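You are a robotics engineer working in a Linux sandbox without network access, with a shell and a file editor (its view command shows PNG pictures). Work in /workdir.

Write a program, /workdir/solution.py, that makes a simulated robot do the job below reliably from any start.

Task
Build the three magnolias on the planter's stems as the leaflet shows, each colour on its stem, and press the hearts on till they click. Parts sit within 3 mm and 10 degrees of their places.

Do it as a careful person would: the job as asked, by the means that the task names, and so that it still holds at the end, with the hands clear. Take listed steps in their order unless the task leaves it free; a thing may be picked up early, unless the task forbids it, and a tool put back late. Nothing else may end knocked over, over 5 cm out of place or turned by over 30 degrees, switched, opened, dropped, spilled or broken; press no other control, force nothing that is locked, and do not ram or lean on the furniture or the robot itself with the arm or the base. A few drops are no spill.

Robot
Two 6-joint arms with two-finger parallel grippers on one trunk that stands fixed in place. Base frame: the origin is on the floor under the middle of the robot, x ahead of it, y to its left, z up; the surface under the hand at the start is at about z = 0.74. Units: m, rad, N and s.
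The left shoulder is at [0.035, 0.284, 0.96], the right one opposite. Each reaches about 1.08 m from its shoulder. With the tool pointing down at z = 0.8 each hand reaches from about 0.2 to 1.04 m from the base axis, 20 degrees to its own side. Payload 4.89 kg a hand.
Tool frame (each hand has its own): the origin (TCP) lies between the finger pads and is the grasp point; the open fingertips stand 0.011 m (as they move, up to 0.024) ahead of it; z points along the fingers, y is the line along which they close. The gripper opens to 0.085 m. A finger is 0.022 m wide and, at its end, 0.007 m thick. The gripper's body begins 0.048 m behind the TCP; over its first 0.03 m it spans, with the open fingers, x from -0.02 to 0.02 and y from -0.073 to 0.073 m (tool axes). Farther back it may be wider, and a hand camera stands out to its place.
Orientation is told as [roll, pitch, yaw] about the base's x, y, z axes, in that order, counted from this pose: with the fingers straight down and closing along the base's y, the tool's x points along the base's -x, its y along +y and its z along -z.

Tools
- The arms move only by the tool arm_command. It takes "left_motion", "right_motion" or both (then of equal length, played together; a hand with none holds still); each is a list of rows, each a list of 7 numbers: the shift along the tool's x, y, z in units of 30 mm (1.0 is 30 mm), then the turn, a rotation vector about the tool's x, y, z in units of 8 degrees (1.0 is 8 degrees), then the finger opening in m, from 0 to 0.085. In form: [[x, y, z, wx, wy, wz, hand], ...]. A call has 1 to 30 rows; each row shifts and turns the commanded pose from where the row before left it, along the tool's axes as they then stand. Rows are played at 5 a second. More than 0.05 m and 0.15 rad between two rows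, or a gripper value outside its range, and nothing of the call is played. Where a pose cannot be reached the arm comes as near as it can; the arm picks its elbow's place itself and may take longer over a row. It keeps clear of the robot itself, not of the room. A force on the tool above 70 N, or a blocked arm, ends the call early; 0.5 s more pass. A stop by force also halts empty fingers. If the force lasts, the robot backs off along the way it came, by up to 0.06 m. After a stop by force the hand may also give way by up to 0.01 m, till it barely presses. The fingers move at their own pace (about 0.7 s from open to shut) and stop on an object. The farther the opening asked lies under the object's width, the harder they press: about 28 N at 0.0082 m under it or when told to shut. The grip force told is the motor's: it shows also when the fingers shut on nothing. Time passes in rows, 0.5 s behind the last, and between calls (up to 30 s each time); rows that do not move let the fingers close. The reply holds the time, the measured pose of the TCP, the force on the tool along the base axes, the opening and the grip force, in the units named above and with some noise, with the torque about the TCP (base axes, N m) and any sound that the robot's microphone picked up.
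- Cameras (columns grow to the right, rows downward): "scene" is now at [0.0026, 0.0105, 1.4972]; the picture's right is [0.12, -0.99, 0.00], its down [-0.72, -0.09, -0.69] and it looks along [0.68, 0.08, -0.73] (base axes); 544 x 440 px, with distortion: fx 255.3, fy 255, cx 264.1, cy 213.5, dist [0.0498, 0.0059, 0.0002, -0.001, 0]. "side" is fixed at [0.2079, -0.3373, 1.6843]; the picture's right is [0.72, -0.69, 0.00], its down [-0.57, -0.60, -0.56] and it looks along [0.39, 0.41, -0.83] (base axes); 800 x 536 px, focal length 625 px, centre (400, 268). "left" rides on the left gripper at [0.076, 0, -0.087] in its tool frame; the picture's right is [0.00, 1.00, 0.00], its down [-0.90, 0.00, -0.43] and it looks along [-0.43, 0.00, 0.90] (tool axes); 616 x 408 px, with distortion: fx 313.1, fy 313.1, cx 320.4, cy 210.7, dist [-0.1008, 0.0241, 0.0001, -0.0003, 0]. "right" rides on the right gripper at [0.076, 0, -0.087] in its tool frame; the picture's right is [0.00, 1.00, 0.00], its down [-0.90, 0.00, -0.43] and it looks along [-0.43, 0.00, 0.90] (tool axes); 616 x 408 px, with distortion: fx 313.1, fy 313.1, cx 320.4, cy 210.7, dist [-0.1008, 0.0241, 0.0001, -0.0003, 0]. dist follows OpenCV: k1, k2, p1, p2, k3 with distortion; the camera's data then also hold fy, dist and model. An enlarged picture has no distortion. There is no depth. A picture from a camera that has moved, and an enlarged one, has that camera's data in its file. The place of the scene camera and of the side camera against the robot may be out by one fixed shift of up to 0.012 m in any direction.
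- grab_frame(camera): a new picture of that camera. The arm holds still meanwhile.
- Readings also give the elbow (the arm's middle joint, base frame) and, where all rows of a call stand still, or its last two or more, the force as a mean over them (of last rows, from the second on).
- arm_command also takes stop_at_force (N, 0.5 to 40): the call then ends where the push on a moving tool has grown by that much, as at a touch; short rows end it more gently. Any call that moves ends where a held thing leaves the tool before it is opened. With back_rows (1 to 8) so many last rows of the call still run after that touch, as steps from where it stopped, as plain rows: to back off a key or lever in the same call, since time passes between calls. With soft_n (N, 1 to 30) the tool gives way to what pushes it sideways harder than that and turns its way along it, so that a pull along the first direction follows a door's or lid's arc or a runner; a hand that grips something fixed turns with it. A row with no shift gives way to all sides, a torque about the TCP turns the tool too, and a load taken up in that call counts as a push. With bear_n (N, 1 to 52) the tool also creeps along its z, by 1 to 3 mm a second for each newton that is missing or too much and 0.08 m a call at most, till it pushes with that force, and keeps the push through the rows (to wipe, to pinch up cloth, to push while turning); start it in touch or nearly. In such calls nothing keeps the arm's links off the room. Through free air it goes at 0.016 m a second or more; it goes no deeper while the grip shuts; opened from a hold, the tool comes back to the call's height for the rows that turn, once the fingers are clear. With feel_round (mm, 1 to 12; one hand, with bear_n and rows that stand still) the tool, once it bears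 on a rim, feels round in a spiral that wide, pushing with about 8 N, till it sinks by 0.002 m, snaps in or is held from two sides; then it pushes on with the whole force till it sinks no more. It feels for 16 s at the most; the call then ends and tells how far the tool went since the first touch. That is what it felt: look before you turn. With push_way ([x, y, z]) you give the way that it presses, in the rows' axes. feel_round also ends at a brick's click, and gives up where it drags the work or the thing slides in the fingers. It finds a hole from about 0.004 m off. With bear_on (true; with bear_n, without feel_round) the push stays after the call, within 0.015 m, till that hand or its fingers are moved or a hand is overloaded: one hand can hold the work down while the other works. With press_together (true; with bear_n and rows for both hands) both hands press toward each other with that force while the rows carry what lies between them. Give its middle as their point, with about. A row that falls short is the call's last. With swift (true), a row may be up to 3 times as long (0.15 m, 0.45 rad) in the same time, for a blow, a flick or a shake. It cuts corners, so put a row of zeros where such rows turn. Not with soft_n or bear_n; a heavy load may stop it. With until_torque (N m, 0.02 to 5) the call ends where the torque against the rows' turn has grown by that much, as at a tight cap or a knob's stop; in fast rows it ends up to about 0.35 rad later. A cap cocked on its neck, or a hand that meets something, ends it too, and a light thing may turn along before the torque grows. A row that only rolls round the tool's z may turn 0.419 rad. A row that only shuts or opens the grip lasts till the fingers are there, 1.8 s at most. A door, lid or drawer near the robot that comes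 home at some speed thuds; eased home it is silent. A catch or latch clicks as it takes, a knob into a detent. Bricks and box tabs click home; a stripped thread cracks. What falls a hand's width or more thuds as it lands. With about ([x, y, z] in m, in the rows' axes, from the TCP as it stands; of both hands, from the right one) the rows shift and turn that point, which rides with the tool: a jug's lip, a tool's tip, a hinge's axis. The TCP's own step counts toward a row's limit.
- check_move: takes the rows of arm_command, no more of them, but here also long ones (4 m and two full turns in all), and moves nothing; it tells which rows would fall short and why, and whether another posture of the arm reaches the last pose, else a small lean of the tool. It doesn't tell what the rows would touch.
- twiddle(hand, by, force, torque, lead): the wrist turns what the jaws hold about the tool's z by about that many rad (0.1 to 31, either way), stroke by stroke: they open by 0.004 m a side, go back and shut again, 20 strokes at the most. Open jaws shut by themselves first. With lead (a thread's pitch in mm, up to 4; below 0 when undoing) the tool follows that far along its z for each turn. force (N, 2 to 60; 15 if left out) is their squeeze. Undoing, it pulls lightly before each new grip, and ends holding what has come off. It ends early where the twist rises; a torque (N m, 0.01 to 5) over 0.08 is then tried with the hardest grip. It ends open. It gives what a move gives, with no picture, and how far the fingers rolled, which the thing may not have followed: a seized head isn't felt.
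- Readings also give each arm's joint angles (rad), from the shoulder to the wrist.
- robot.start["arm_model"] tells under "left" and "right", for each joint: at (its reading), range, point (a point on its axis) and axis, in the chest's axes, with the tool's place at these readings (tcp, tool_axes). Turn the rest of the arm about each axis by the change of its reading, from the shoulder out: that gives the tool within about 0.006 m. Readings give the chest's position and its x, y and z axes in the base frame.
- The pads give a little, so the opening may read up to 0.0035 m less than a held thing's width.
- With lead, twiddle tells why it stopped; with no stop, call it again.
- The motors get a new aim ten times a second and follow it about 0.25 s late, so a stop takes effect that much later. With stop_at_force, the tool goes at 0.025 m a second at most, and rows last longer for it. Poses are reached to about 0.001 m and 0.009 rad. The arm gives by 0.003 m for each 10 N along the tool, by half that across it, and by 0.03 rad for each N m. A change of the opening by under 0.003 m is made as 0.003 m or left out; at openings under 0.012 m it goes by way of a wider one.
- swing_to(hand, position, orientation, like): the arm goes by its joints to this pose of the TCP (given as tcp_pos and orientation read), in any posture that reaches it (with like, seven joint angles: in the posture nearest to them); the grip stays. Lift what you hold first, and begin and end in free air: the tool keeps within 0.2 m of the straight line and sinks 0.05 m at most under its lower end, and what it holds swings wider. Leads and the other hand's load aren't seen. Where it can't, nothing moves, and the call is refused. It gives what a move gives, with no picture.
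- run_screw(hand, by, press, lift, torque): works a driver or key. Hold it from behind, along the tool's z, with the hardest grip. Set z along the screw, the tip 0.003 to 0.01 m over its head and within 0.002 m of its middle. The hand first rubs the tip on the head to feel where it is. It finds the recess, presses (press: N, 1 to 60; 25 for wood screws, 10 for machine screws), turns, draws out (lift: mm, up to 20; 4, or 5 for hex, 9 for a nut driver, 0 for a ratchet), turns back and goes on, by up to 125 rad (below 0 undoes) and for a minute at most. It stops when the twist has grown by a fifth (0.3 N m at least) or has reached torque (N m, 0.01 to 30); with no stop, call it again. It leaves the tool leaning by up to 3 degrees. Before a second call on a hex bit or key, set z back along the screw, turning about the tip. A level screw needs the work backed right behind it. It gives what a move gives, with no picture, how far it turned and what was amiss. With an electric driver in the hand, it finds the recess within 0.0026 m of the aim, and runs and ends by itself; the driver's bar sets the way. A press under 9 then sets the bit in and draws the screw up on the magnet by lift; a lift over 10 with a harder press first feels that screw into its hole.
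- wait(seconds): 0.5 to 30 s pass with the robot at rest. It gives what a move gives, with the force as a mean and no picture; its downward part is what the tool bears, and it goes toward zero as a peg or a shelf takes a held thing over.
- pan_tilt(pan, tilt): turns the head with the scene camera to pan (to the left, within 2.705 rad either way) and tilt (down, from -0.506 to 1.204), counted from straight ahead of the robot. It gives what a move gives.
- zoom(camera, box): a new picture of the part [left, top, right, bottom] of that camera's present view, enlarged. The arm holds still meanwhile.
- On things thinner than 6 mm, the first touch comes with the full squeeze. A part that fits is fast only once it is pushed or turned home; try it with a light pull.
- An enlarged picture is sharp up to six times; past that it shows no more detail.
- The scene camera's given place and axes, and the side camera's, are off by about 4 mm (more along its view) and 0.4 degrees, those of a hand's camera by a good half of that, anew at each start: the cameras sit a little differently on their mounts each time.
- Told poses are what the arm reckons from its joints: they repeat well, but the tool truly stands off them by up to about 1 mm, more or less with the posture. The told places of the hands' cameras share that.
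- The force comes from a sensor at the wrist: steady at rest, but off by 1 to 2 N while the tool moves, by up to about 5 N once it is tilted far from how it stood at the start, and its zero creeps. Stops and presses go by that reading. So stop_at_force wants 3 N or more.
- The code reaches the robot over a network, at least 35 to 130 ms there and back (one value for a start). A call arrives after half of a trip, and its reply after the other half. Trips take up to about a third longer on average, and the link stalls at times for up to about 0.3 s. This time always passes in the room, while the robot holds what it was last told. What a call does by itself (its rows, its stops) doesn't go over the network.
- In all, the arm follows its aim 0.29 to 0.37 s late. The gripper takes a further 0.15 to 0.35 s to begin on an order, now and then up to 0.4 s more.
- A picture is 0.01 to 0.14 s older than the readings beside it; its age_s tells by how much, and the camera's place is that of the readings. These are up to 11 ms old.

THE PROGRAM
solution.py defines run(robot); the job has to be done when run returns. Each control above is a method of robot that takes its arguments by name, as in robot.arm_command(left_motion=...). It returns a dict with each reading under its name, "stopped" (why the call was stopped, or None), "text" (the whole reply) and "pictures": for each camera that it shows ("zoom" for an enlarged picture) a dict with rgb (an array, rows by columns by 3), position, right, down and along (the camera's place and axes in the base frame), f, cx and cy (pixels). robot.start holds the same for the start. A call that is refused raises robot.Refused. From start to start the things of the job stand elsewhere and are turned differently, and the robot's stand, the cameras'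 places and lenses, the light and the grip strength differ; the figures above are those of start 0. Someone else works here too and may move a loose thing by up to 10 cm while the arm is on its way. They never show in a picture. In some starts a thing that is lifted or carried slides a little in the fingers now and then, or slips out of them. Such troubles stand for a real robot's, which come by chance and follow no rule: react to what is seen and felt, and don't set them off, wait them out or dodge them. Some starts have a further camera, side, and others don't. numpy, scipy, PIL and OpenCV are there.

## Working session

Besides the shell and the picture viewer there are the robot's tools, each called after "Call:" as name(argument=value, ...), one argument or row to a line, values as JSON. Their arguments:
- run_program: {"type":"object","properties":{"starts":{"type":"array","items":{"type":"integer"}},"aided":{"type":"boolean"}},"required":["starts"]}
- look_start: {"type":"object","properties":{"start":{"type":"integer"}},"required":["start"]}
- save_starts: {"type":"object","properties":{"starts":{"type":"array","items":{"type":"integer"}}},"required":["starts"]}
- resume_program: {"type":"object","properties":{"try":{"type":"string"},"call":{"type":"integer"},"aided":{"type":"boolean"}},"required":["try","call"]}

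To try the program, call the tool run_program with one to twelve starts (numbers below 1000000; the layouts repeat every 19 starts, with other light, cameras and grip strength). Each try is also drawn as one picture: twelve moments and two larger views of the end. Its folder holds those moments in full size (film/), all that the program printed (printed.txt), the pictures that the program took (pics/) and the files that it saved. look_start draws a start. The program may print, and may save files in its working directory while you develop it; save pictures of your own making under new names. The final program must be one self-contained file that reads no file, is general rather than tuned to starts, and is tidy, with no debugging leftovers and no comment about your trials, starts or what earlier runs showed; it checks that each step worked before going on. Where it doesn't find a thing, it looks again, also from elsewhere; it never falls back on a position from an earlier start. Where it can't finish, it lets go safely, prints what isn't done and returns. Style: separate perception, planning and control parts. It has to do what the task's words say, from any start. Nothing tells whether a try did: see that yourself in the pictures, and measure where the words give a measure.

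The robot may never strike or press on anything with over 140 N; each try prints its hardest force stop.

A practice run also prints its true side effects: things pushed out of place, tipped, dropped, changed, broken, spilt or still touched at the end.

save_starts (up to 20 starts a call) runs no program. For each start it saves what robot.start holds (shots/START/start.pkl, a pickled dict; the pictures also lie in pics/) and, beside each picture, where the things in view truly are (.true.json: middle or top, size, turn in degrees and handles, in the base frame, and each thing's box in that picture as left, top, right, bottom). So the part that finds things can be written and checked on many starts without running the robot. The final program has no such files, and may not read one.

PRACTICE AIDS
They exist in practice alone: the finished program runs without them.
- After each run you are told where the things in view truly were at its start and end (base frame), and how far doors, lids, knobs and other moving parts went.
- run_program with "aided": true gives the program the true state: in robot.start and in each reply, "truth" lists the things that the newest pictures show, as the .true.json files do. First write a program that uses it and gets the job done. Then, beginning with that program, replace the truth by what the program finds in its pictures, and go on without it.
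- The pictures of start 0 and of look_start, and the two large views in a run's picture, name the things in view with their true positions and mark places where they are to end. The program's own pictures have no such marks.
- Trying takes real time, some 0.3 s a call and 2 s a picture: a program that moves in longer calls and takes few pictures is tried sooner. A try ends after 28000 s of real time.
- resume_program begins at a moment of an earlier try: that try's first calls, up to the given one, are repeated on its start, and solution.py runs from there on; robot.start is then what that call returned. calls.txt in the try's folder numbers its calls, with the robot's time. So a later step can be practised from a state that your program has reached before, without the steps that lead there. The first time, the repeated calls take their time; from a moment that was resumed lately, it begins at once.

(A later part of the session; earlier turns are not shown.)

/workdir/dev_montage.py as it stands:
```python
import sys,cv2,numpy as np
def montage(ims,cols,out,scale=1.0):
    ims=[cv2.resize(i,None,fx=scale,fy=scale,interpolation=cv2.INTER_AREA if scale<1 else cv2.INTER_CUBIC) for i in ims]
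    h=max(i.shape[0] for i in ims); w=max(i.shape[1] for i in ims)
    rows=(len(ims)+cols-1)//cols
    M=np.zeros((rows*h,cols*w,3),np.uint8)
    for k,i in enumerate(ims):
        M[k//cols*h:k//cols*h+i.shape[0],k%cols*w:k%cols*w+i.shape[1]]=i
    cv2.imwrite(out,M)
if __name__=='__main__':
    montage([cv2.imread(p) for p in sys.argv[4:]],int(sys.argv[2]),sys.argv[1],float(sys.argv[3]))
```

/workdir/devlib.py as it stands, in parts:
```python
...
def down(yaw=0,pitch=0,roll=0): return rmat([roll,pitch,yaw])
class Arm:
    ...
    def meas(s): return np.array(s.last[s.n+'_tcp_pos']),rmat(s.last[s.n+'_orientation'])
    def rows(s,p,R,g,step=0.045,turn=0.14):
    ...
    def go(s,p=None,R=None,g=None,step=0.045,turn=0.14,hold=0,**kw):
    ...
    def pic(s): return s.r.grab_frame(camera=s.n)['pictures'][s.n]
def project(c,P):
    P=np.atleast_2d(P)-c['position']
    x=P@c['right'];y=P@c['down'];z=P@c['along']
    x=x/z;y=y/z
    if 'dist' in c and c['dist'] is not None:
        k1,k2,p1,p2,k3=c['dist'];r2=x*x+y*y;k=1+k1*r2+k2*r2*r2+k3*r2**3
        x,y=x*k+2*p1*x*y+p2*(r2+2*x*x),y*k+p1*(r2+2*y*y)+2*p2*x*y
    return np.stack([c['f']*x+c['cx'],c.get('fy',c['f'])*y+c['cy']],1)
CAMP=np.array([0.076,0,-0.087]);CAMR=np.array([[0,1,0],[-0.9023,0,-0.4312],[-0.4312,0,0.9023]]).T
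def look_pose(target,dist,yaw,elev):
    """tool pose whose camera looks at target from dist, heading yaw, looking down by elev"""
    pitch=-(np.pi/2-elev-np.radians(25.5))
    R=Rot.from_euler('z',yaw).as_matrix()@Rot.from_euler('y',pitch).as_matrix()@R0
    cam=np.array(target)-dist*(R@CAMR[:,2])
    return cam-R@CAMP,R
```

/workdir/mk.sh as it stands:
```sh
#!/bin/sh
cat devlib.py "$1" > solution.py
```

View /workdir/v/a.png

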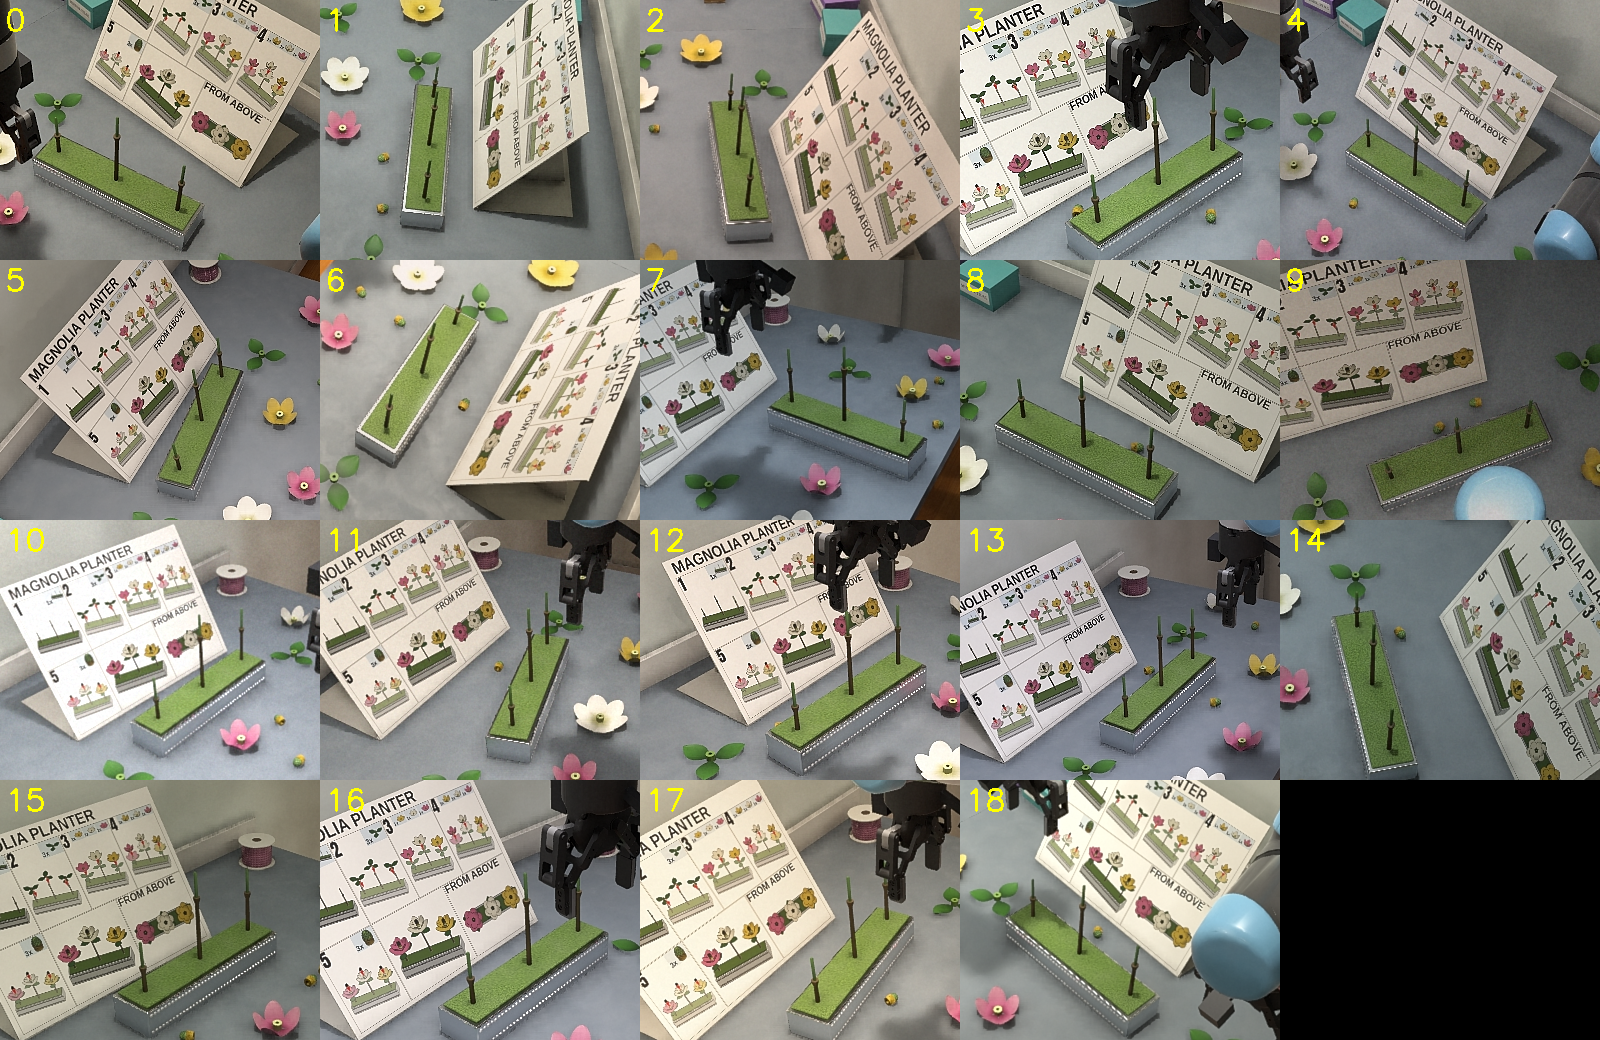

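View /workdir/runs/002_start0/film.png

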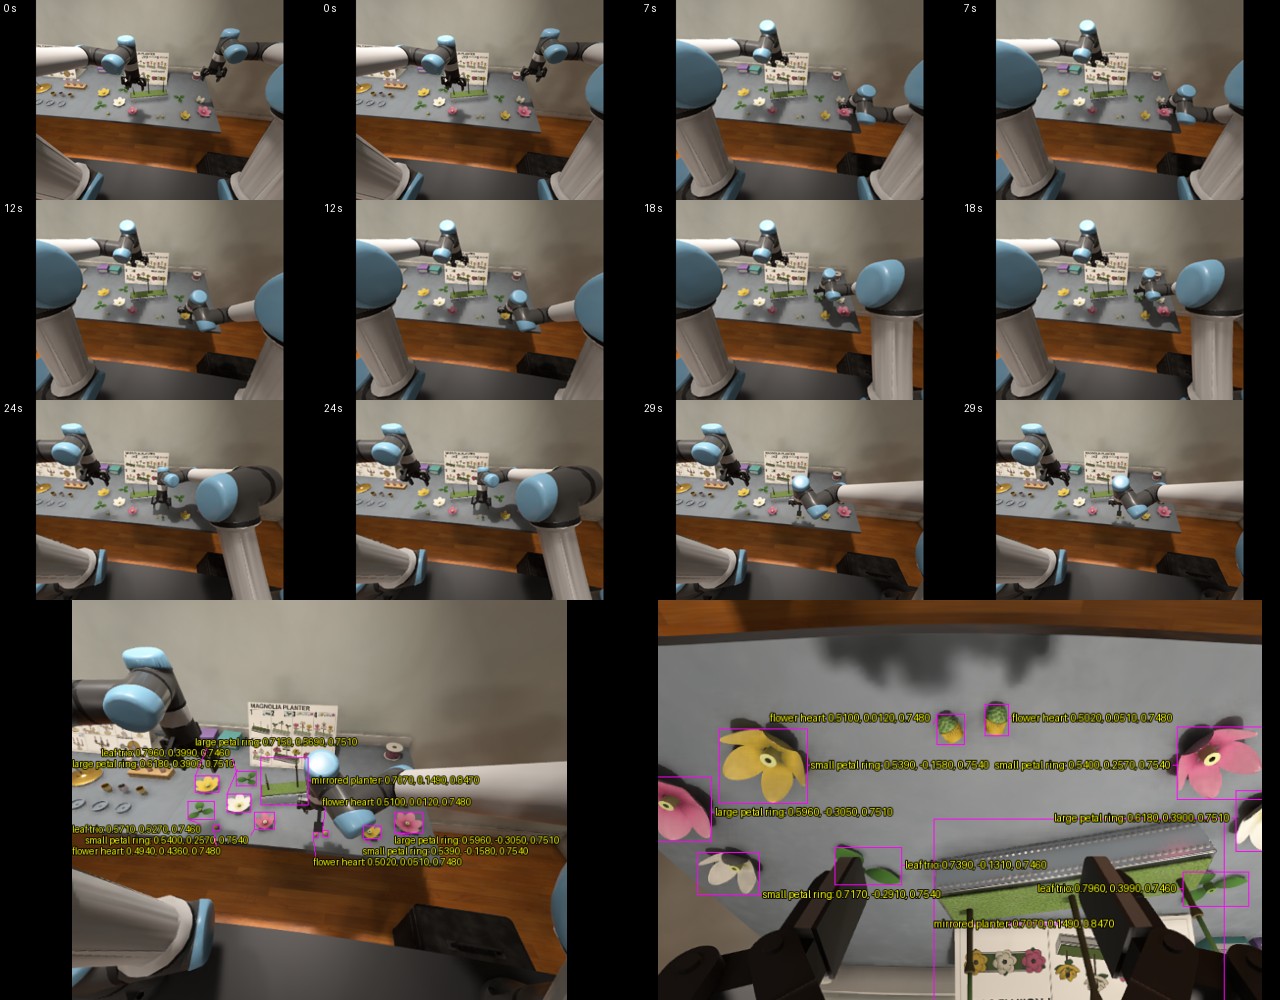

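```bash
cd /workdir; cat >> devlib.py <<'E'
def zoom_at(robot,arm,P,mag=6,cam=None):
    p,R=arm.meas()
    c=dict(robot.start['pictures'][arm.n]); c['position']=p+R@CAMP; M=R@CAMR; c['right'],c['down'],c['along']=M.T
    u=project(c,P)[0]; H,W=c['rgb'].shape[:2]
    w,h=W/mag/2,H/mag/2
    u=np.clip(u,[w,h],[W-w,H-h])
    r=robot.zoom(camera=arm.n,box=[float(u[0]-w),float(u[1]-h),float(u[0]+w),float(u[1]+h)])
    return r['pictures']['zoom']
def ray(c,u):
    x=(u[0]-c['cx'])/c['f'];y=(u[1]-c['cy'])/c.get('fy',c['f'])
    d=np.array(c['along'])+x*np.array(c['right'])+y*np.array(c['down'])
    return d/np.linalg.norm(d)
def triang(cs,us):
    A=0;b=0
    for c,u in zip(cs,us):
        d=ray(c,u);M=np.eye(3)-np.outer(d,d);A=A+M;b=b+M@np.array(c['position'])
    return np.linalg.solve(A,b)
def loadpic(path):
    import json
    c={k:(np.array(v) if isinstance(v,list) else v) for k,v in json.load(open(path[:-4]+'.json')).items()}
    c['rgb']=cv2.imread(path)[...,::-1].copy()
    return c
E
cat > e2.py <<'E'
def run(robot):
    L=Arm(robot,'left');Rr=Arm(robot,'right')
    ax=np.array([np.cos(np.radians(-76)),np.sin(np.radians(-76)),0]);C=np.array([0.707,0.149,0])
    # leaflet panel
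    p,R=look_pose([0.87,0.09,0.80],0.30,0,np.radians(45))
    L.go([0.6,0.2,1.1]);L.go(p+[0,0,0.04],R);L.pic()
    zoom_at(robot,L,[0.87,0.08,0.80],3.5)
    L.go([0.55,0.2,1.1],down())
    # side view of the planter
    for yaw in (14,):
        p,R=look_pose(C+[0,0,0.87],0.33,np.radians(yaw),np.radians(10))
        L.go(p,R);L.pic()
        for s,z in((-0.11,0.86),(0,0.93),(0.11,0.89)):
            zoom_at(robot,L,C+s*ax+[0,0,z],5)
    L.go([0.55,0.2,1.1],down())
    for s,z in((0,0.954),):
        T=C+s*ax+[0,0,z]
        for d in ([0,0,0.04],[0,0.04,0.04],[0,-0.04,0.04],[0.04,0,0.04],[-0.03,0,0.04]):
            L.go(T+d+[0,0,0.0],down());zoom_at(robot,L,T,6)
    L.go([0.6,0.3,1.05],down())
    for g in (0.085,0.04,0.024,0.015,0.0):
        L.go(g=g,hold=5);L.pic()
        zoom_at(robot,L,L.p+[0,0,-0.015],3)
    # look at the left hand from the right one
    L.go([0.55,0.1,1.0],down(np.pi/2*0),g=0.015,hold=3)
    p,R=look_pose([0.55,0.1,1.04],0.35,np.radians(90),np.radians(0))
    print(robot.check_move(right_motion=Rr.rows(p,R,0.085)[:30])['text'])
    Rr.go(p,R);Rr.pic();zoom_at(robot,Rr,[0.55,0.1,1.0],4)
    L.go(R=down(np.radians(80)));Rr.pic();zoom_at(robot,Rr,[0.55,0.1,1.0],4)
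    L.go(R=down(np.radians(90)),g=0.03,hold=3);zoom_at(robot,Rr,[0.55,0.1,1.0],4)
E
./mk.sh e2.py
```

```text
(no output)
```

Call:
run_program(
  starts=[0],
  aided=true,
)

```text
start 0: the program ran to its end; ended at 43 s after 47 calls; force stops 0; side effects: none; picture: runs/003_start0/film.png
truly, at the start (base frame, m): mirrored planter middle [0.707, 0.149, 0.847], turned -76.0 degrees; leaf trio middle [0.571, 0.527, 0.746], turned -90.0 degrees; large petal ring middle [0.596, -0.305, 0.751], turned 93.0 degrees; small petal ring middle [0.54, 0.257, 0.754], turned 19.0 degrees; leaf trio middle [0.739, -0.131, 0.746], turned -50.0 degrees; large petal ring middle [0.618, 0.39, 0.751], turned -166.0 degrees; small petal ring middle [0.717, -0.291, 0.754], turned 77.0 degrees; leaf trio middle [0.796, 0.399, 0.746], turned -14.0 degrees; large petal ring middle [0.715, 0.569, 0.751], turned -157.0 degrees; small petal ring middle [0.539, -0.158, 0.754], turned -81.0 degrees; flower heart middle [0.494, 0.436, 0.748], turned -94.0 degrees; flower heart middle [0.502, 0.051, 0.748], turned 172.0 degrees; flower heart middle [0.51, 0.012, 0.748], turned -153.0 degrees; rhinestone trim spool middle [1.05, -0.3, 0.768], turned -90.0 degrees
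truly, at the end (base frame, m): mirrored planter middle [0.707, 0.149, 0.847], turned -76.0 degrees; leaf trio middle [0.571, 0.527, 0.746], turned -90.0 degrees; large petal ring middle [0.596, -0.305, 0.751], turned 93.0 degrees; small petal ring middle [0.54, 0.257, 0.754], turned 19.0 degrees; leaf trio middle [0.739, -0.131, 0.746], turned -50.0 degrees; large petal ring middle [0.618, 0.39, 0.751], turned -166.0 degrees; small petal ring middle [0.717, -0.291, 0.754], turned 77.0 degrees; leaf trio middle [0.796, 0.399, 0.746], turned -14.0 degrees; large petal ring middle [0.715, 0.569, 0.751], turned -157.0 degrees; small petal ring middle [0.539, -0.158, 0.754], turned -81.0 degrees; flower heart middle [0.494, 0.436, 0.748], turned -94.0 degrees; flower heart middle [0.502, 0.051, 0.748], turned 172.0 degrees; flower heart middle [0.51, 0.012, 0.748], turned -153.0 degrees
left go [0.6 0.2 1.1] -> [0.6007 0.2    1.0996] [0. 0. 0.] F [-0.2, -0.7, 0.2] gap 0.0852 0.0  
left go [0.7584 0.09   0.9953] -> [0.7579 0.0898 0.9954] [  0.1 -19.3   0.2] F [-0.2, 0.0, 1.2] gap 0.0852 0.1  
left go [0.55 0.2  1.1 ] -> [0.5507 0.1999 1.0996] [ 0.  -0.1  0. ] F [0.2, -0.4, 0.1] gap 0.0852 0.0  
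left go [0.5032 0.0982 0.9384] -> [0.5031 0.0977 0.9383] [  0.2 -54.3  13.7] F [0.1, 0.2, 1.3] gap 0.0852 0.2  
left go [0.55 0.2  1.1 ] -> [0.5494 0.2002 1.1006] [-0.1 -0.1  0.1] F [0.1, -1.0, 0.2] gap 0.0852 0.1  
left go [0.707 0.149 0.994] -> [0.7066 0.1491 0.9939] [0.1 0.  0.1] F [0.2, -0.4, 0.5] gap 0.0852 0.0  
left go [0.707 0.189 0.994] -> [0.7071 0.1891 0.9939] [-0.1 -0.2 -0. ] F [0.0, -0.8, -0.4] gap 0.0852 0.0  
left go [0.707 0.109 0.994] -> [0.7065 0.109  0.9938] [ 0.1 -0.1  0.1] F [0.0, 0.0, -0.1] gap 0.0852 0.0  
left go [0.747 0.149 0.994] -> [0.747  0.1488 0.9936] [0.  0.  0.1] F [0.5, -0.8, 0.3] gap 0.0852 0.1  
left go [0.677 0.149 0.994] -> [0.6764 0.1488 0.9939] [ 0.  -0.2  0.1] F [0.2, -0.4, 0.0] gap 0.0852 0.1  
left go [0.6  0.3  1.05] -> [0.6    0.3001 1.0498] [-0.2 -0.3  0.1] F [0.0, -0.8, -0.1] gap 0.0852 0.1  
left go [0.6  0.3  1.05] -> [0.6    0.3    1.0498] [ 0.  -0.1  0.1] F [0.4, -0.7, -0.2] gap 0.0852 0.0  
left go [0.6  0.3  1.05] -> [0.6    0.3    1.0498] [ 0.  -0.1  0.1] F [0.3, -0.6, -0.1] gap 0.0405 0.1  
left go [0.6  0.3  1.05] -> [0.6    0.3    1.0498] [ 0.  -0.1  0.1] F [0.2, -0.6, 0.0] gap 0.0245 0.0  
left go [0.6  0.3  1.05] -> [0.6    0.3    1.0498] [ 0.  -0.1  0.1] F [0.4, -0.6, 0.0] gap 0.0151 0.1  
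left go [0.6  0.3  1.05] -> [0.6    0.3    1.0498] [ 0.  -0.1  0.1] F [0.4, -0.5, 0.1] gap 0.0 21.2  
left go [0.55 0.1  1.  ] -> [0.5498 0.0994 1.0001] [ 0.  -0.1  0.1] F [0.4, 0.0, 0.4] gap 0.0148 0.0  
every row is in reach
right go [ 0.55   -0.1388  1.0709] -> [ 0.5501 -0.1391  1.071 ] [ -0.3 -64.5  90.1] F [0.2, 0.7, -0.8] gap 0.0852 0.0  
left go [0.55 0.1  1.  ] -> [0.5502 0.0996 0.9996] [ 0.1 -0.2 79.9] F [0.0, -0.2, -0.3] gap 0.0148 0.0  
left go [0.55 0.1  1.  ] -> [0.5501 0.0996 0.9998] [ 0.  -0.1 89.8] F [0.4, 0.0, -0.2] gap 0.0299 0.1
```

```bash
cd /workdir; P=runs/003_start0/pics; F=$(ls $P/*.png | grep -v 000_); echo $F | tr ' ' '\n' | xargs -n1 basename | tr '\n' ' '; python3 dev_montage.py v/a.png 3 1 $(echo $F | cut -d' ' -f1-12); python3 dev_montage.py v/b.png 3 1 $(echo $F | cut -d' ' -f15-26)
```

```text
003_left.png 004_zoom.png 008_left.png 009_zoom.png 010_zoom.png 011_zoom.png 015_zoom.png 017_zoom.png 019_zoom.png 021_zoom.png 024_zoom.png 027_left.png 028_zoom.png 031_left.png 032_zoom.png 034_left.png 035_zoom.png 038_left.png 039_zoom.png 041_left.png 042_zoom.png 047_right.png 048_zoom.png 051_right.png 052_zoom.png 054_zoom.png 
```

View /workdir/v/a.png

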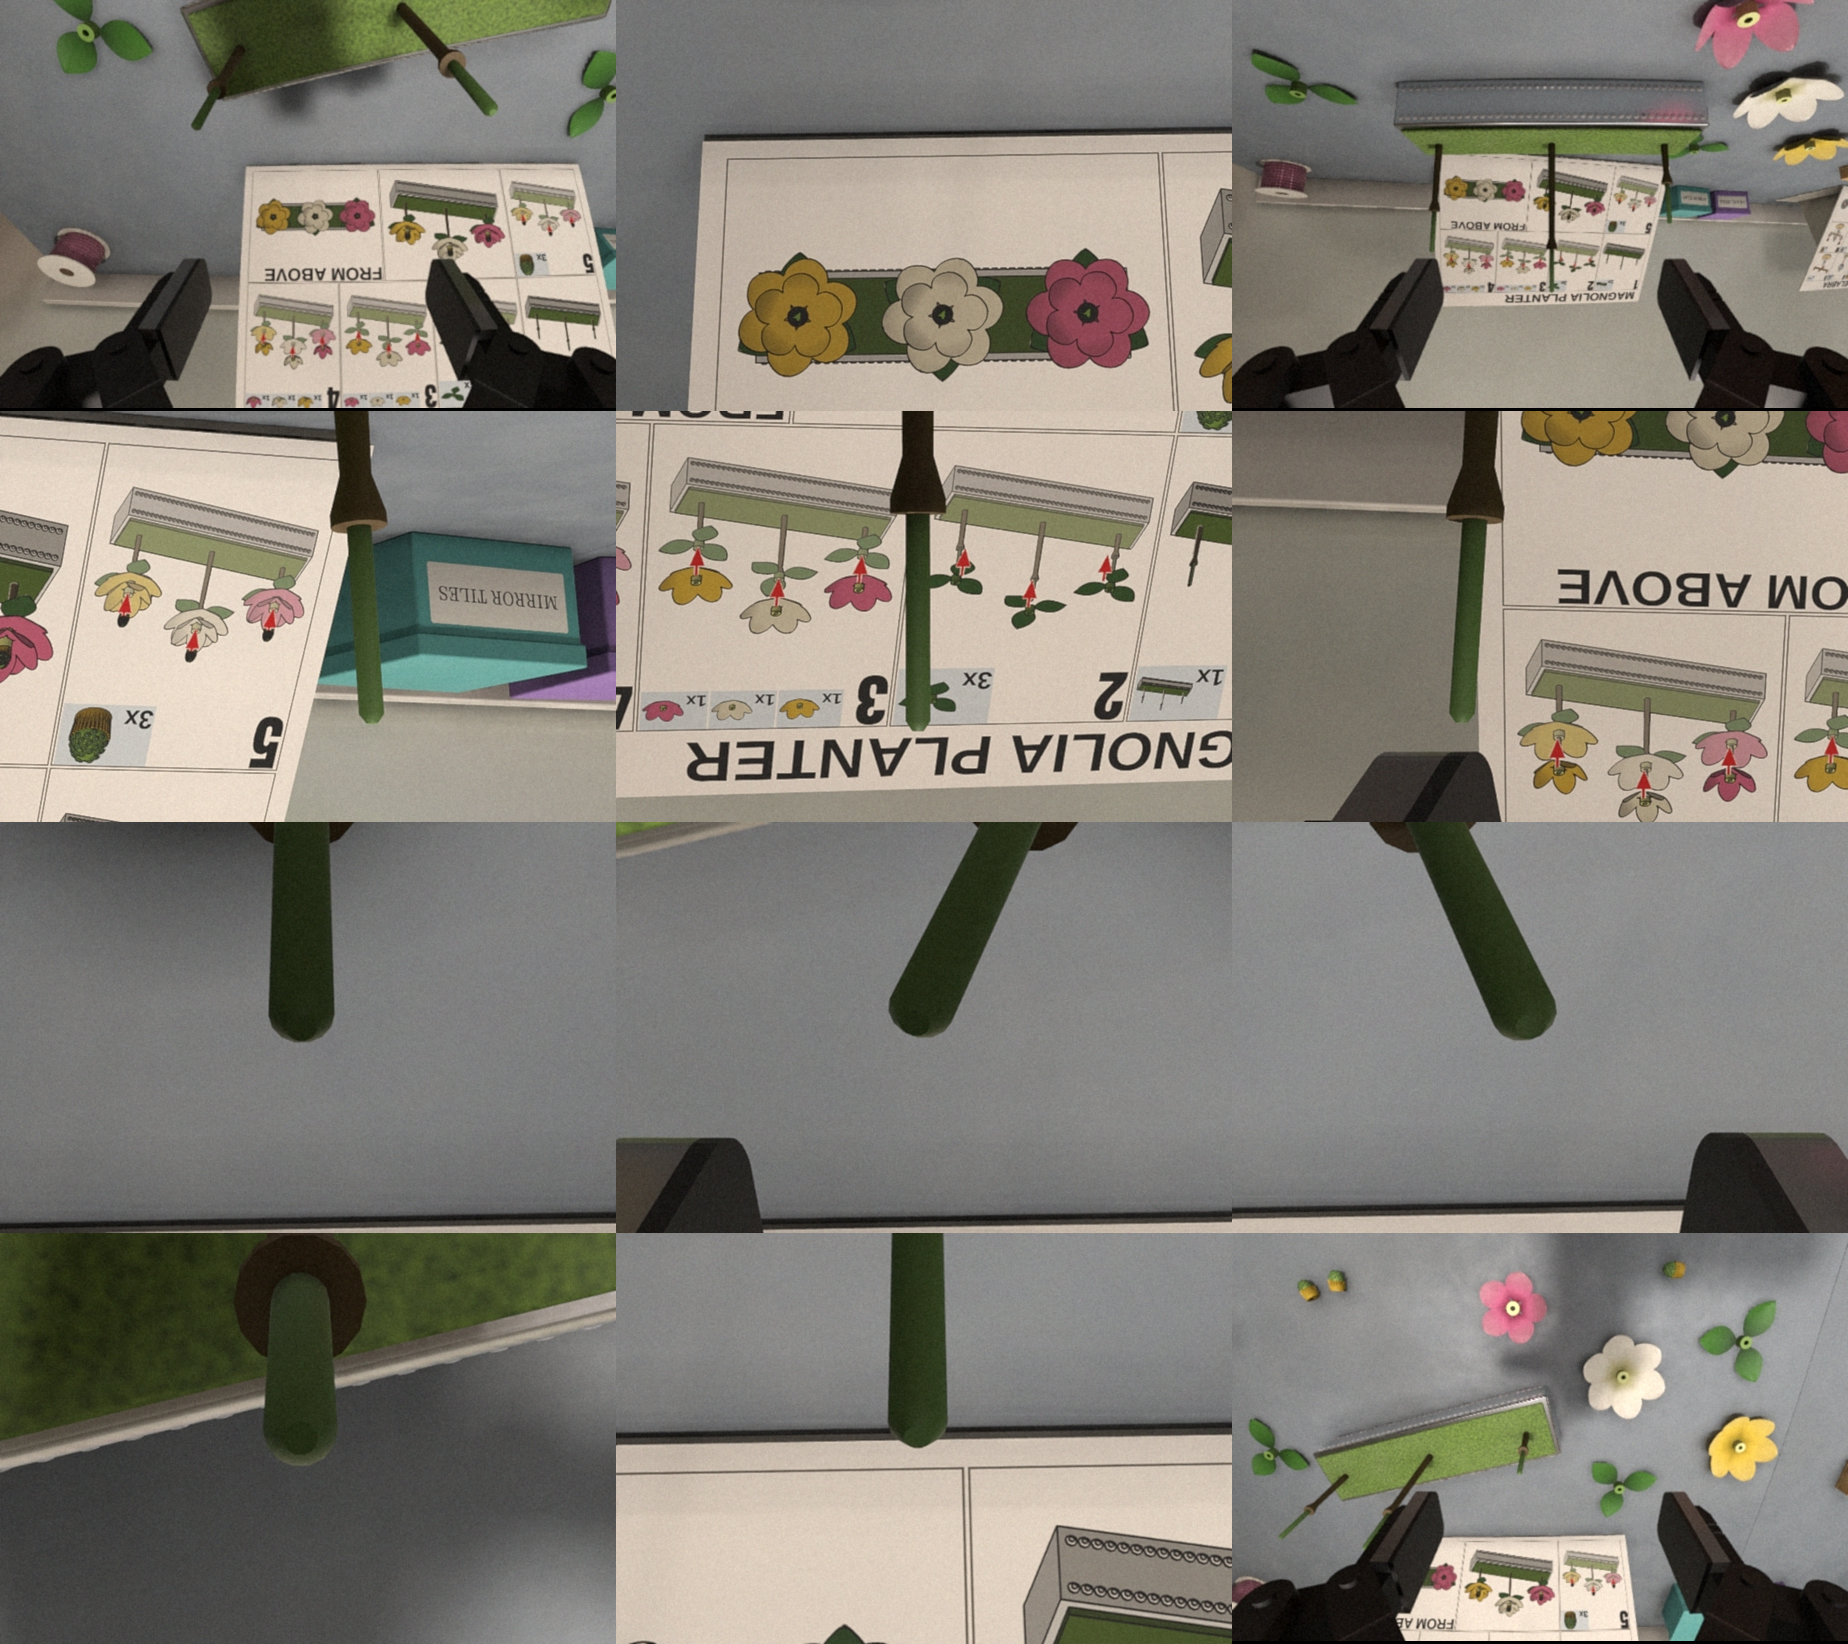

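View /workdir/v/b.png

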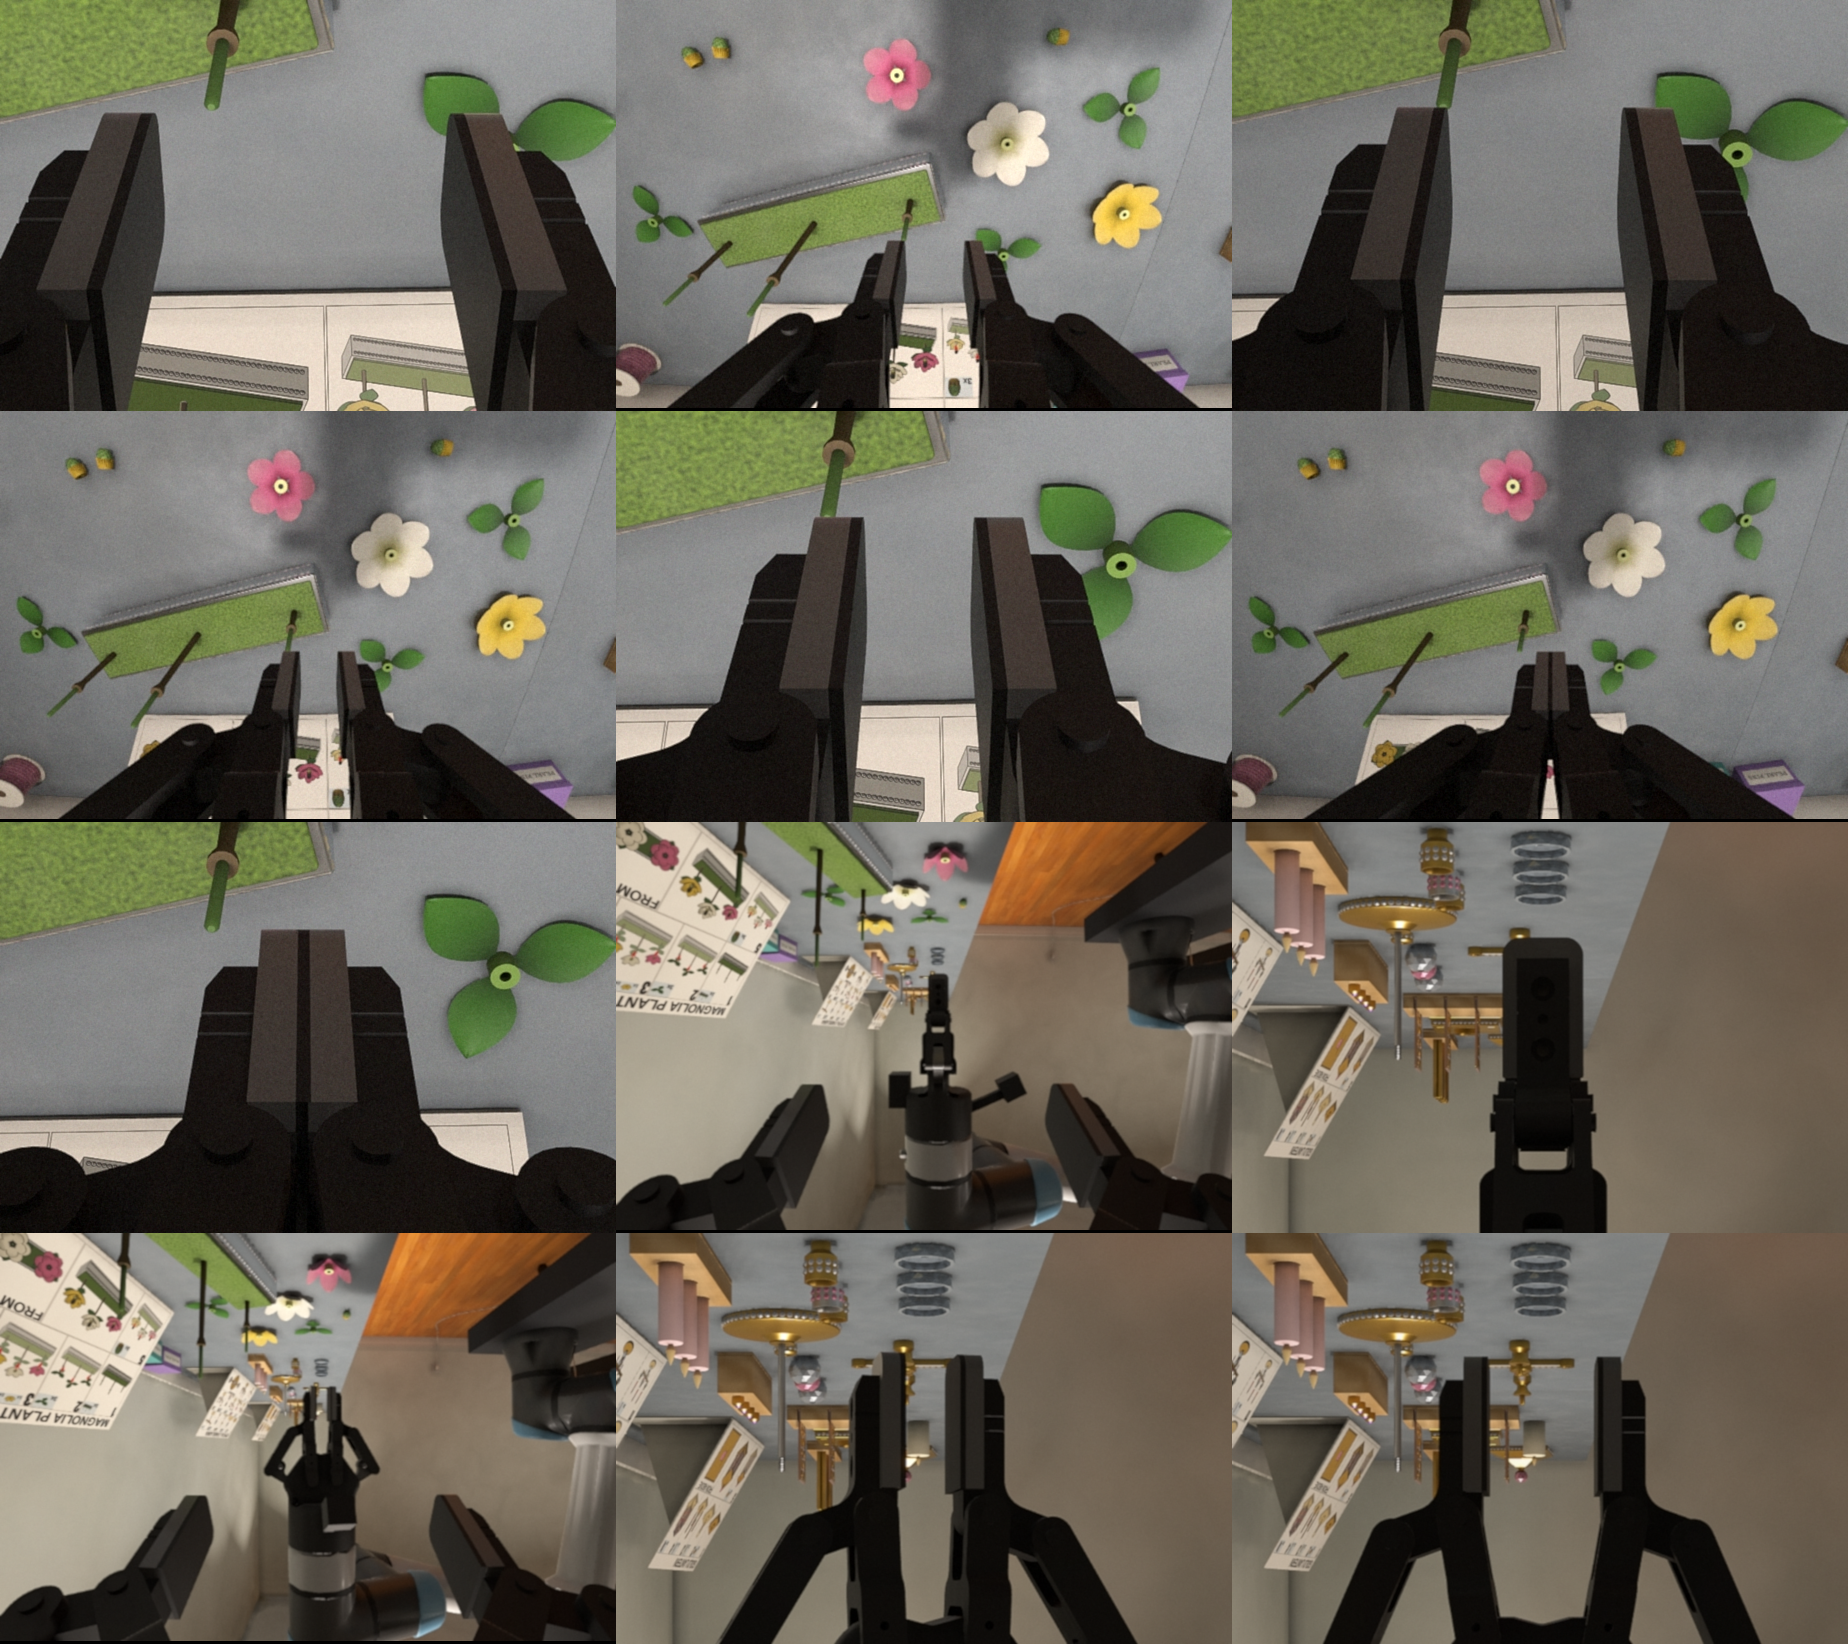

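```bash
cd /workdir; python3 - <<'E'
from devlib import *
P='runs/003_start0/pics/'
ax=np.array([np.cos(np.radians(-76)),np.sin(np.radians(-76)),0]);C=np.array([0.707,0.149,0]);nr=np.array([-ax[1],ax[0],0])
def onplane(c,u):
    d=ray(c,u);t=(C-c['position'])@nr/(d@nr);Q=c['position']+t*d
    return np.round([(Q-C)@ax,Q[2]],4), t
for f,us in (('009',[(372,312),(360,113),(331,113),(388,113)]),('010',[(302,319),(302,102),(275,102),(330,102),(290,200),(314,200)]),('011',[(229,311),(243,108)])):
    c=loadpic(P+f+'_zoom.png');print(f,[onplane(c,u)[0] for u in us])
c=loadpic(P+'008_left.png')
cs=[loadpic(P+f+'_zoom.png') for f in ('015','017','019','021','024')]
us=[(301,203),(302,198),(291,202),(300,203),(303,200)]
T=triang(cs,us);print(T,[project(c,T)[0]-u for c,u in zip(cs,us)])
print('pin dia',66/cs[0]['f']*((T-cs[0]['position'])@cs[0]['along']))
# hub
c=loadpic('runs/002_start0/pics/010_zoom.png');print('hub',np.array([68,26])/c['f']*(c['position'][2]-0.752))
c=loadpic('runs/002_start0/pics/026_zoom.png');print('hub',np.array([70,27])/c['f']*(c['position'][2]-0.752))
# leaflet: rectify from the panel corners
c=loadpic(P+'004_zoom.png')
c2=loadpic('runs/002_start0/pics/006_zoom.png')
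print(triang([c,c2],[(111,160),(129,0)]))
pts=[triang([c,c2],[a,b]) for a,b in (((182,316),(160,122)),((326,314),(277,121)),((471,312),(395,120)))]
print(pts)
E
python3 - <<'E'
import cv2
im=cv2.imread('/workdir/runs/003_start0/pics/004_zoom.png')[230:400,100:560]
im=cv2.rotate(im,cv2.ROTATE_180)
cv2.imwrite('/workdir/v/a.png',cv2.resize(im,None,fx=4,fy=4,interpolation=cv2.INTER_CUBIC))
E
```

```text
009 [array([-0.1246,  0.8837]), array([-0.125 ,  0.8389]), array([-0.1186,  0.8389]), array([-0.1313,  0.839 ])]
010 [array([4.000e-04, 9.534e-01]), array([3.000e-04, 9.094e-01]), array([0.0059, 0.9094]), array([-0.0056,  0.9094]), array([0.0028, 0.9296]), array([-0.0021,  0.9296])]
011 [array([0.1258, 0.9134]), array([0.1257, 0.8692])]
[0.70733399 0.1490399  0.95373019] [array([-1.46652504,  0.37134762]), array([0.75220143, 0.19026095]), array([ 3.84789358, -0.85738213]), array([-2.68376904,  2.31838262]), array([-0.13366295, -1.29819013])]
pin dia 0.0051889368424463045
hub [0.01540895 0.00589166]
hub [0.01531027 0.00590539]
[ 9.20122647e-01 -4.91175236e-04  7.15222823e-01]
[array([0.91887282, 0.03656966, 0.79991774]), array([0.91785536, 0.08489192, 0.80006611]), array([0.91694609, 0.13339085, 0.80010667])]
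```

View /workdir/v/a.png

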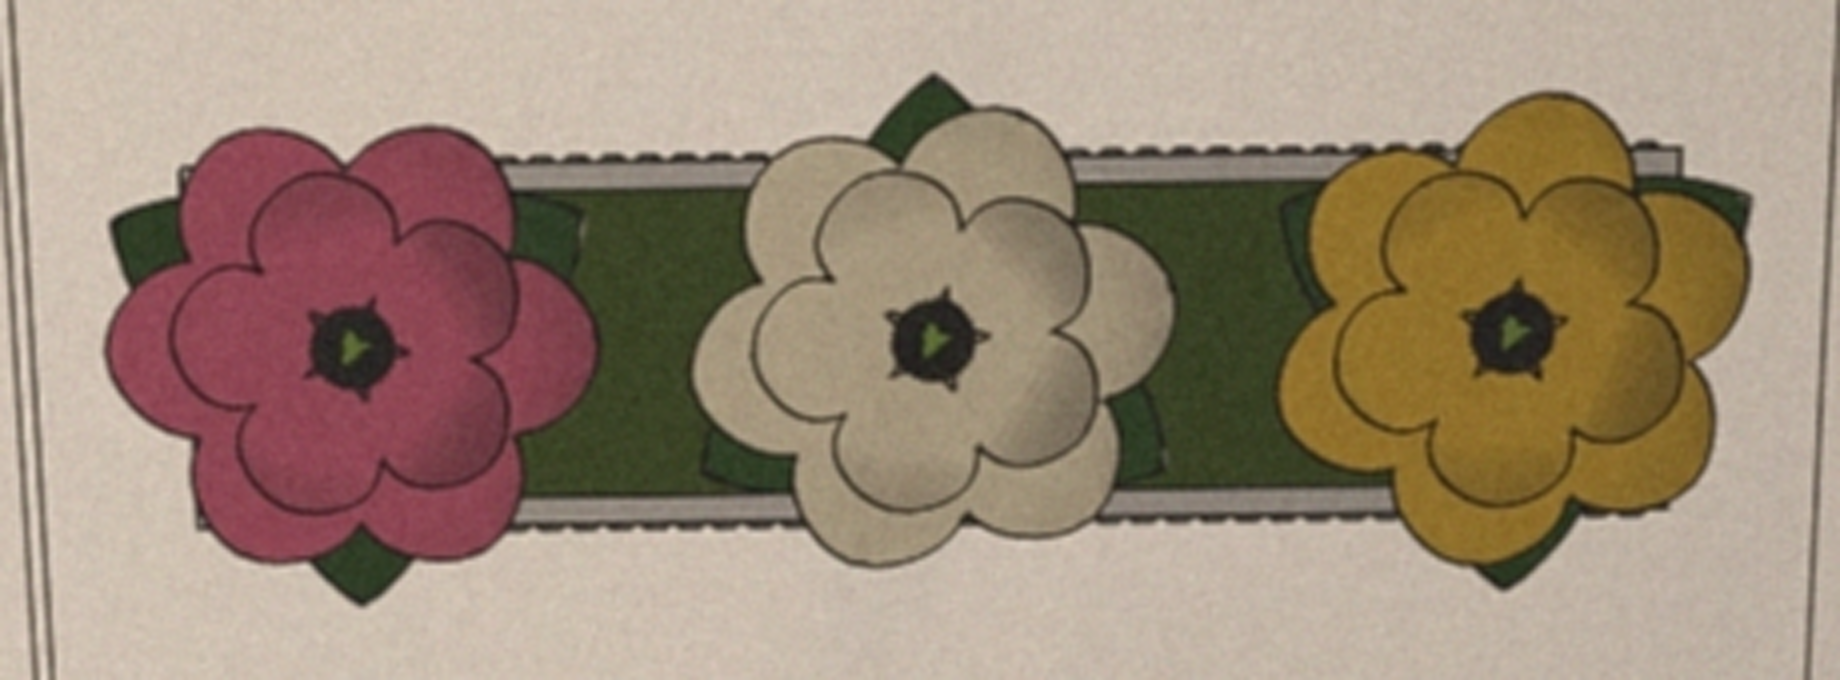

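```bash
cd /workdir; cat >> devlib.py <<'E'
def show(r,names=('leaf','ring','heart','planter'),near=None):
    for t in r.get('truth',[]):
        if any(n in t['name'] for n in names) and (near is None or np.linalg.norm(np.array(t['centre'][:2])-near[:2])<0.04):
            print('   T',t['name'],t['centre'],t['yaw'],t['tilt'],t['foot_top_z'])
def extra(r):
    return [l for l in r['text'].split('\n') if not l.startswith(('left_','right_','chest','head','clock','left joints','right joints'))]
E
cat > e3.py <<'E'
def run(robot):
    L=Arm(robot,'left');Rr=Arm(robot,'right')
    L.go([0.62,0.29,1.0],g=0.015);L.go([0.62,0.29,0.78]);r=L.go([0.62,0.29,0.755],stop_at_force=4,step=0.005);print(extra(r))
    L.go(hold=3)
    L.go([0.62,0.29,1.0])
    T=np.array([0.707,0.149,0.954])
    for name,c,yaw,off,k in (('leaf',[0.796,0.399],-14,0.012,0),('large',[0.618,0.39],0,0,1),('small',[0.54,0.257],19,0.0035,2)):
        h=np.array(c)-off*np.array([np.cos(np.radians(yaw)),np.sin(np.radians(yaw))])
        L.go([*h,1.03],g=0.021);L.go([*h,0.80]);zoom_at(robot,L,[*h,0.752],4)
        r=L.go([*h,0.76],stop_at_force=3,step=0.004);print(name,extra(r))
        zoom_at(robot,L,[*h,0.752],4)
        L.go(L.p+[0,0,0.001])
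        zg=L.p[2]
        L.go(g=0.0,hold=4);zoom_at(robot,L,[*h,0.752],4)
        L.go([*h,1.02]);zoom_at(robot,L,L.p+[0,0,0.752-zg],6)
        L.go([*T[:2],1.02]);L.go([*T[:2],T[2]+0.003+zg-0.74]);zoom_at(robot,L,L.p+[0,0,0.752-zg],4)
        r=L.go([*T[:2],0.910+0.012*k+zg-0.74-0.003],stop_at_force=5,step=0.003);print(name,extra(r))
        zoom_at(robot,L,L.p+[0,0,0.752-zg],4)
        L.go(g=0.021,hold=3);L.go([*T[:2],1.03]);show(robot.grab_frame(camera='left'),near=T)
E
./mk.sh e3.py
```

```text
(no output)
```

Call:
run_program(
  starts=[0],
  aided=true,
)

```text
start 0: the program ran to its end; ended at 68 s after 59 calls; force stops 0; side effects: none; picture: runs/004_start0/film.png
truly, at the start (base frame, m): mirrored planter middle [0.707, 0.149, 0.847], turned -76.0 degrees; leaf trio middle [0.571, 0.527, 0.746], turned -90.0 degrees; large petal ring middle [0.596, -0.305, 0.751], turned 93.0 degrees; small petal ring middle [0.54, 0.257, 0.754], turned 19.0 degrees; leaf trio middle [0.739, -0.131, 0.746], turned -50.0 degrees; large petal ring middle [0.618, 0.39, 0.751], turned -166.0 degrees; small petal ring middle [0.717, -0.291, 0.754], turned 77.0 degrees; leaf trio middle [0.796, 0.399, 0.746], turned -14.0 degrees; large petal ring middle [0.715, 0.569, 0.751], turned -157.0 degrees; small petal ring middle [0.539, -0.158, 0.754], turned -81.0 degrees; flower heart middle [0.494, 0.436, 0.748], turned -94.0 degrees; flower heart middle [0.502, 0.051, 0.748], turned 172.0 degrees; flower heart middle [0.51, 0.012, 0.748], turned -153.0 degrees; rhinestone trim spool middle [1.05, -0.3, 0.768], turned -90.0 degrees
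truly, at the end (base frame, m): mirrored planter middle [0.707, 0.149, 0.847], turned -76.0 degrees; leaf trio middle [0.571, 0.527, 0.746], turned -90.0 degrees; large petal ring middle [0.596, -0.305, 0.751], turned 93.0 degrees; small petal ring middle [0.717, 0.15, 0.96], turned 34.0 degrees; leaf trio middle [0.739, -0.131, 0.746], turned -50.0 degrees; large petal ring middle [0.707, 0.149, 0.933], turned -150.0 degrees; small petal ring middle [0.717, -0.291, 0.754], turned 77.0 degrees; leaf trio middle [0.719, 0.147, 0.916], turned -11.0 degrees; large petal ring middle [0.715, 0.569, 0.751], turned -157.0 degrees; small petal ring middle [0.539, -0.158, 0.754], turned -81.0 degrees; flower heart middle [0.494, 0.436, 0.748], turned -94.0 degrees; flower heart middle [0.502, 0.051, 0.748], turned 172.0 degrees; flower heart middle [0.51, 0.012, 0.748], turned -153.0 degrees; magnolia leaflet middle [0.98, 0.214, 0.873], turned -89.0 degrees; rhinestone trim spool middle [1.05, -0.3, 0.768], turned -90.0 degrees
058 0.148  0.9793] [ 0.  -0.1  0. ] F [0.0, 0.4, 0.2] gap 0.0216 0.1  
left go [0.707 0.149 1.03 ] -> [0.7064 0.1482 1.0303] [ 0.  -0.1  0. ] F [0.3, -0.1, -0.3] gap 0.0216 0.0  
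   T mirrored planter [0.707, 0.149, 0.847] -76.0 0 [0.74, 0.954]
   T large petal ring [0.707, 0.149, 0.933] -150.0 0 [0.922, 0.945]
   T leaf trio [0.719, 0.147, 0.916] -11.0 0 [0.91, 0.922]
left go [0.5367 0.2559 1.03  ] -> [0.5356 0.2555 1.0307] [-0.2 -0.3 -0. ] F [0.3, -0.5, -0.7] gap 0.0216 0.2  
left go [0.5367 0.2559 0.8   ] -> [0.5351 0.2556 0.8011] [ 0.  -0.1  0. ] F [-0.2, -0.4, 0.3] gap 0.0216 0.0  
left go [0.5367 0.2559 0.76  ] -> [0.535  0.2555 0.7699] [ 0.  -0.1  0. ] F [0.4, -0.2, 1.2] gap 0.0216 0.0 stopped in row 11 (left hand): the force on the tool changed by as much as was asked; the commanded pose now lies on the row's line, as far along as the tool got 
small ["stopped in row 11 (left hand): the force on the tool changed by as much as was asked; the commanded pose now lies on the row's line, as far along as the tool got"]
left go [0.535  0.2555 0.7709] -> [0.535  0.2556 0.7712] [ 0.  -0.1  0. ] F [0.0, -0.1, 0.4] gap 0.0216 0.1  
left go [0.535  0.2555 0.7709] -> [0.535  0.2557 0.7711] [ 0.  -0.1  0. ] F [0.0, -0.3, 0.6] gap 0.0139 27.6  
left go [0.5367 0.2559 1.02  ] -> [0.5377 0.2558 1.0203] [0. 0. 0.] F [0.0, -0.2, -0.2] gap 0.0139 28.5  
left go [0.707 0.149 1.02 ] -> [0.7078 0.1483 1.0195] [ 0.  -0.1  0. ] F [0.2, -0.1, -0.1] gap 0.0139 27.7  
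left go [0.707  0.149  0.9879] -> [0.7081 0.1485 0.9873] [ 0.  -0.1  0. ] F [0.1, -0.4, -0.1] gap 0.0139 27.5  
left go [0.707  0.149  0.9619] -> [0.7081 0.1485 0.985 ] [ 0.  -0.1  0. ] F [0.4, 0.0, 0.8] gap 0.0139 27.7 stopped in row 3 (left hand): the force on the tool changed by as much as was asked; the commanded pose now lies on the row's line, as far along as the tool got 
small ["stopped in row 3 (left hand): the force on the tool changed by as much as was asked; the commanded pose now lies on the row's line, as far along as the tool got"]
left go [0.7081 0.1485 0.985 ] -> [0.7081 0.1485 0.985 ] [ 0.  -0.1  0. ] F [0.7, 0.1, 0.0] gap 0.0213 0.2  
left go [0.707 0.149 1.03 ] -> [0.7071 0.1495 1.0298] [ 0.  -0.1  0. ] F [0.6, -0.4, 0.2] gap 0.0213 0.0  
   T mirrored planter [0.707, 0.149, 0.847] -76.0 0 [0.74, 0.954]
   T small petal ring [0.717, 0.15, 0.96] 34.0 39 [0.916, 1.003]
   T large petal ring [0.707, 0.149, 0.933] -150.0 0 [0.922, 0.945]
   T leaf trio [0.719, 0.147, 0.916] -11.0 0 [0.91, 0.922]
```

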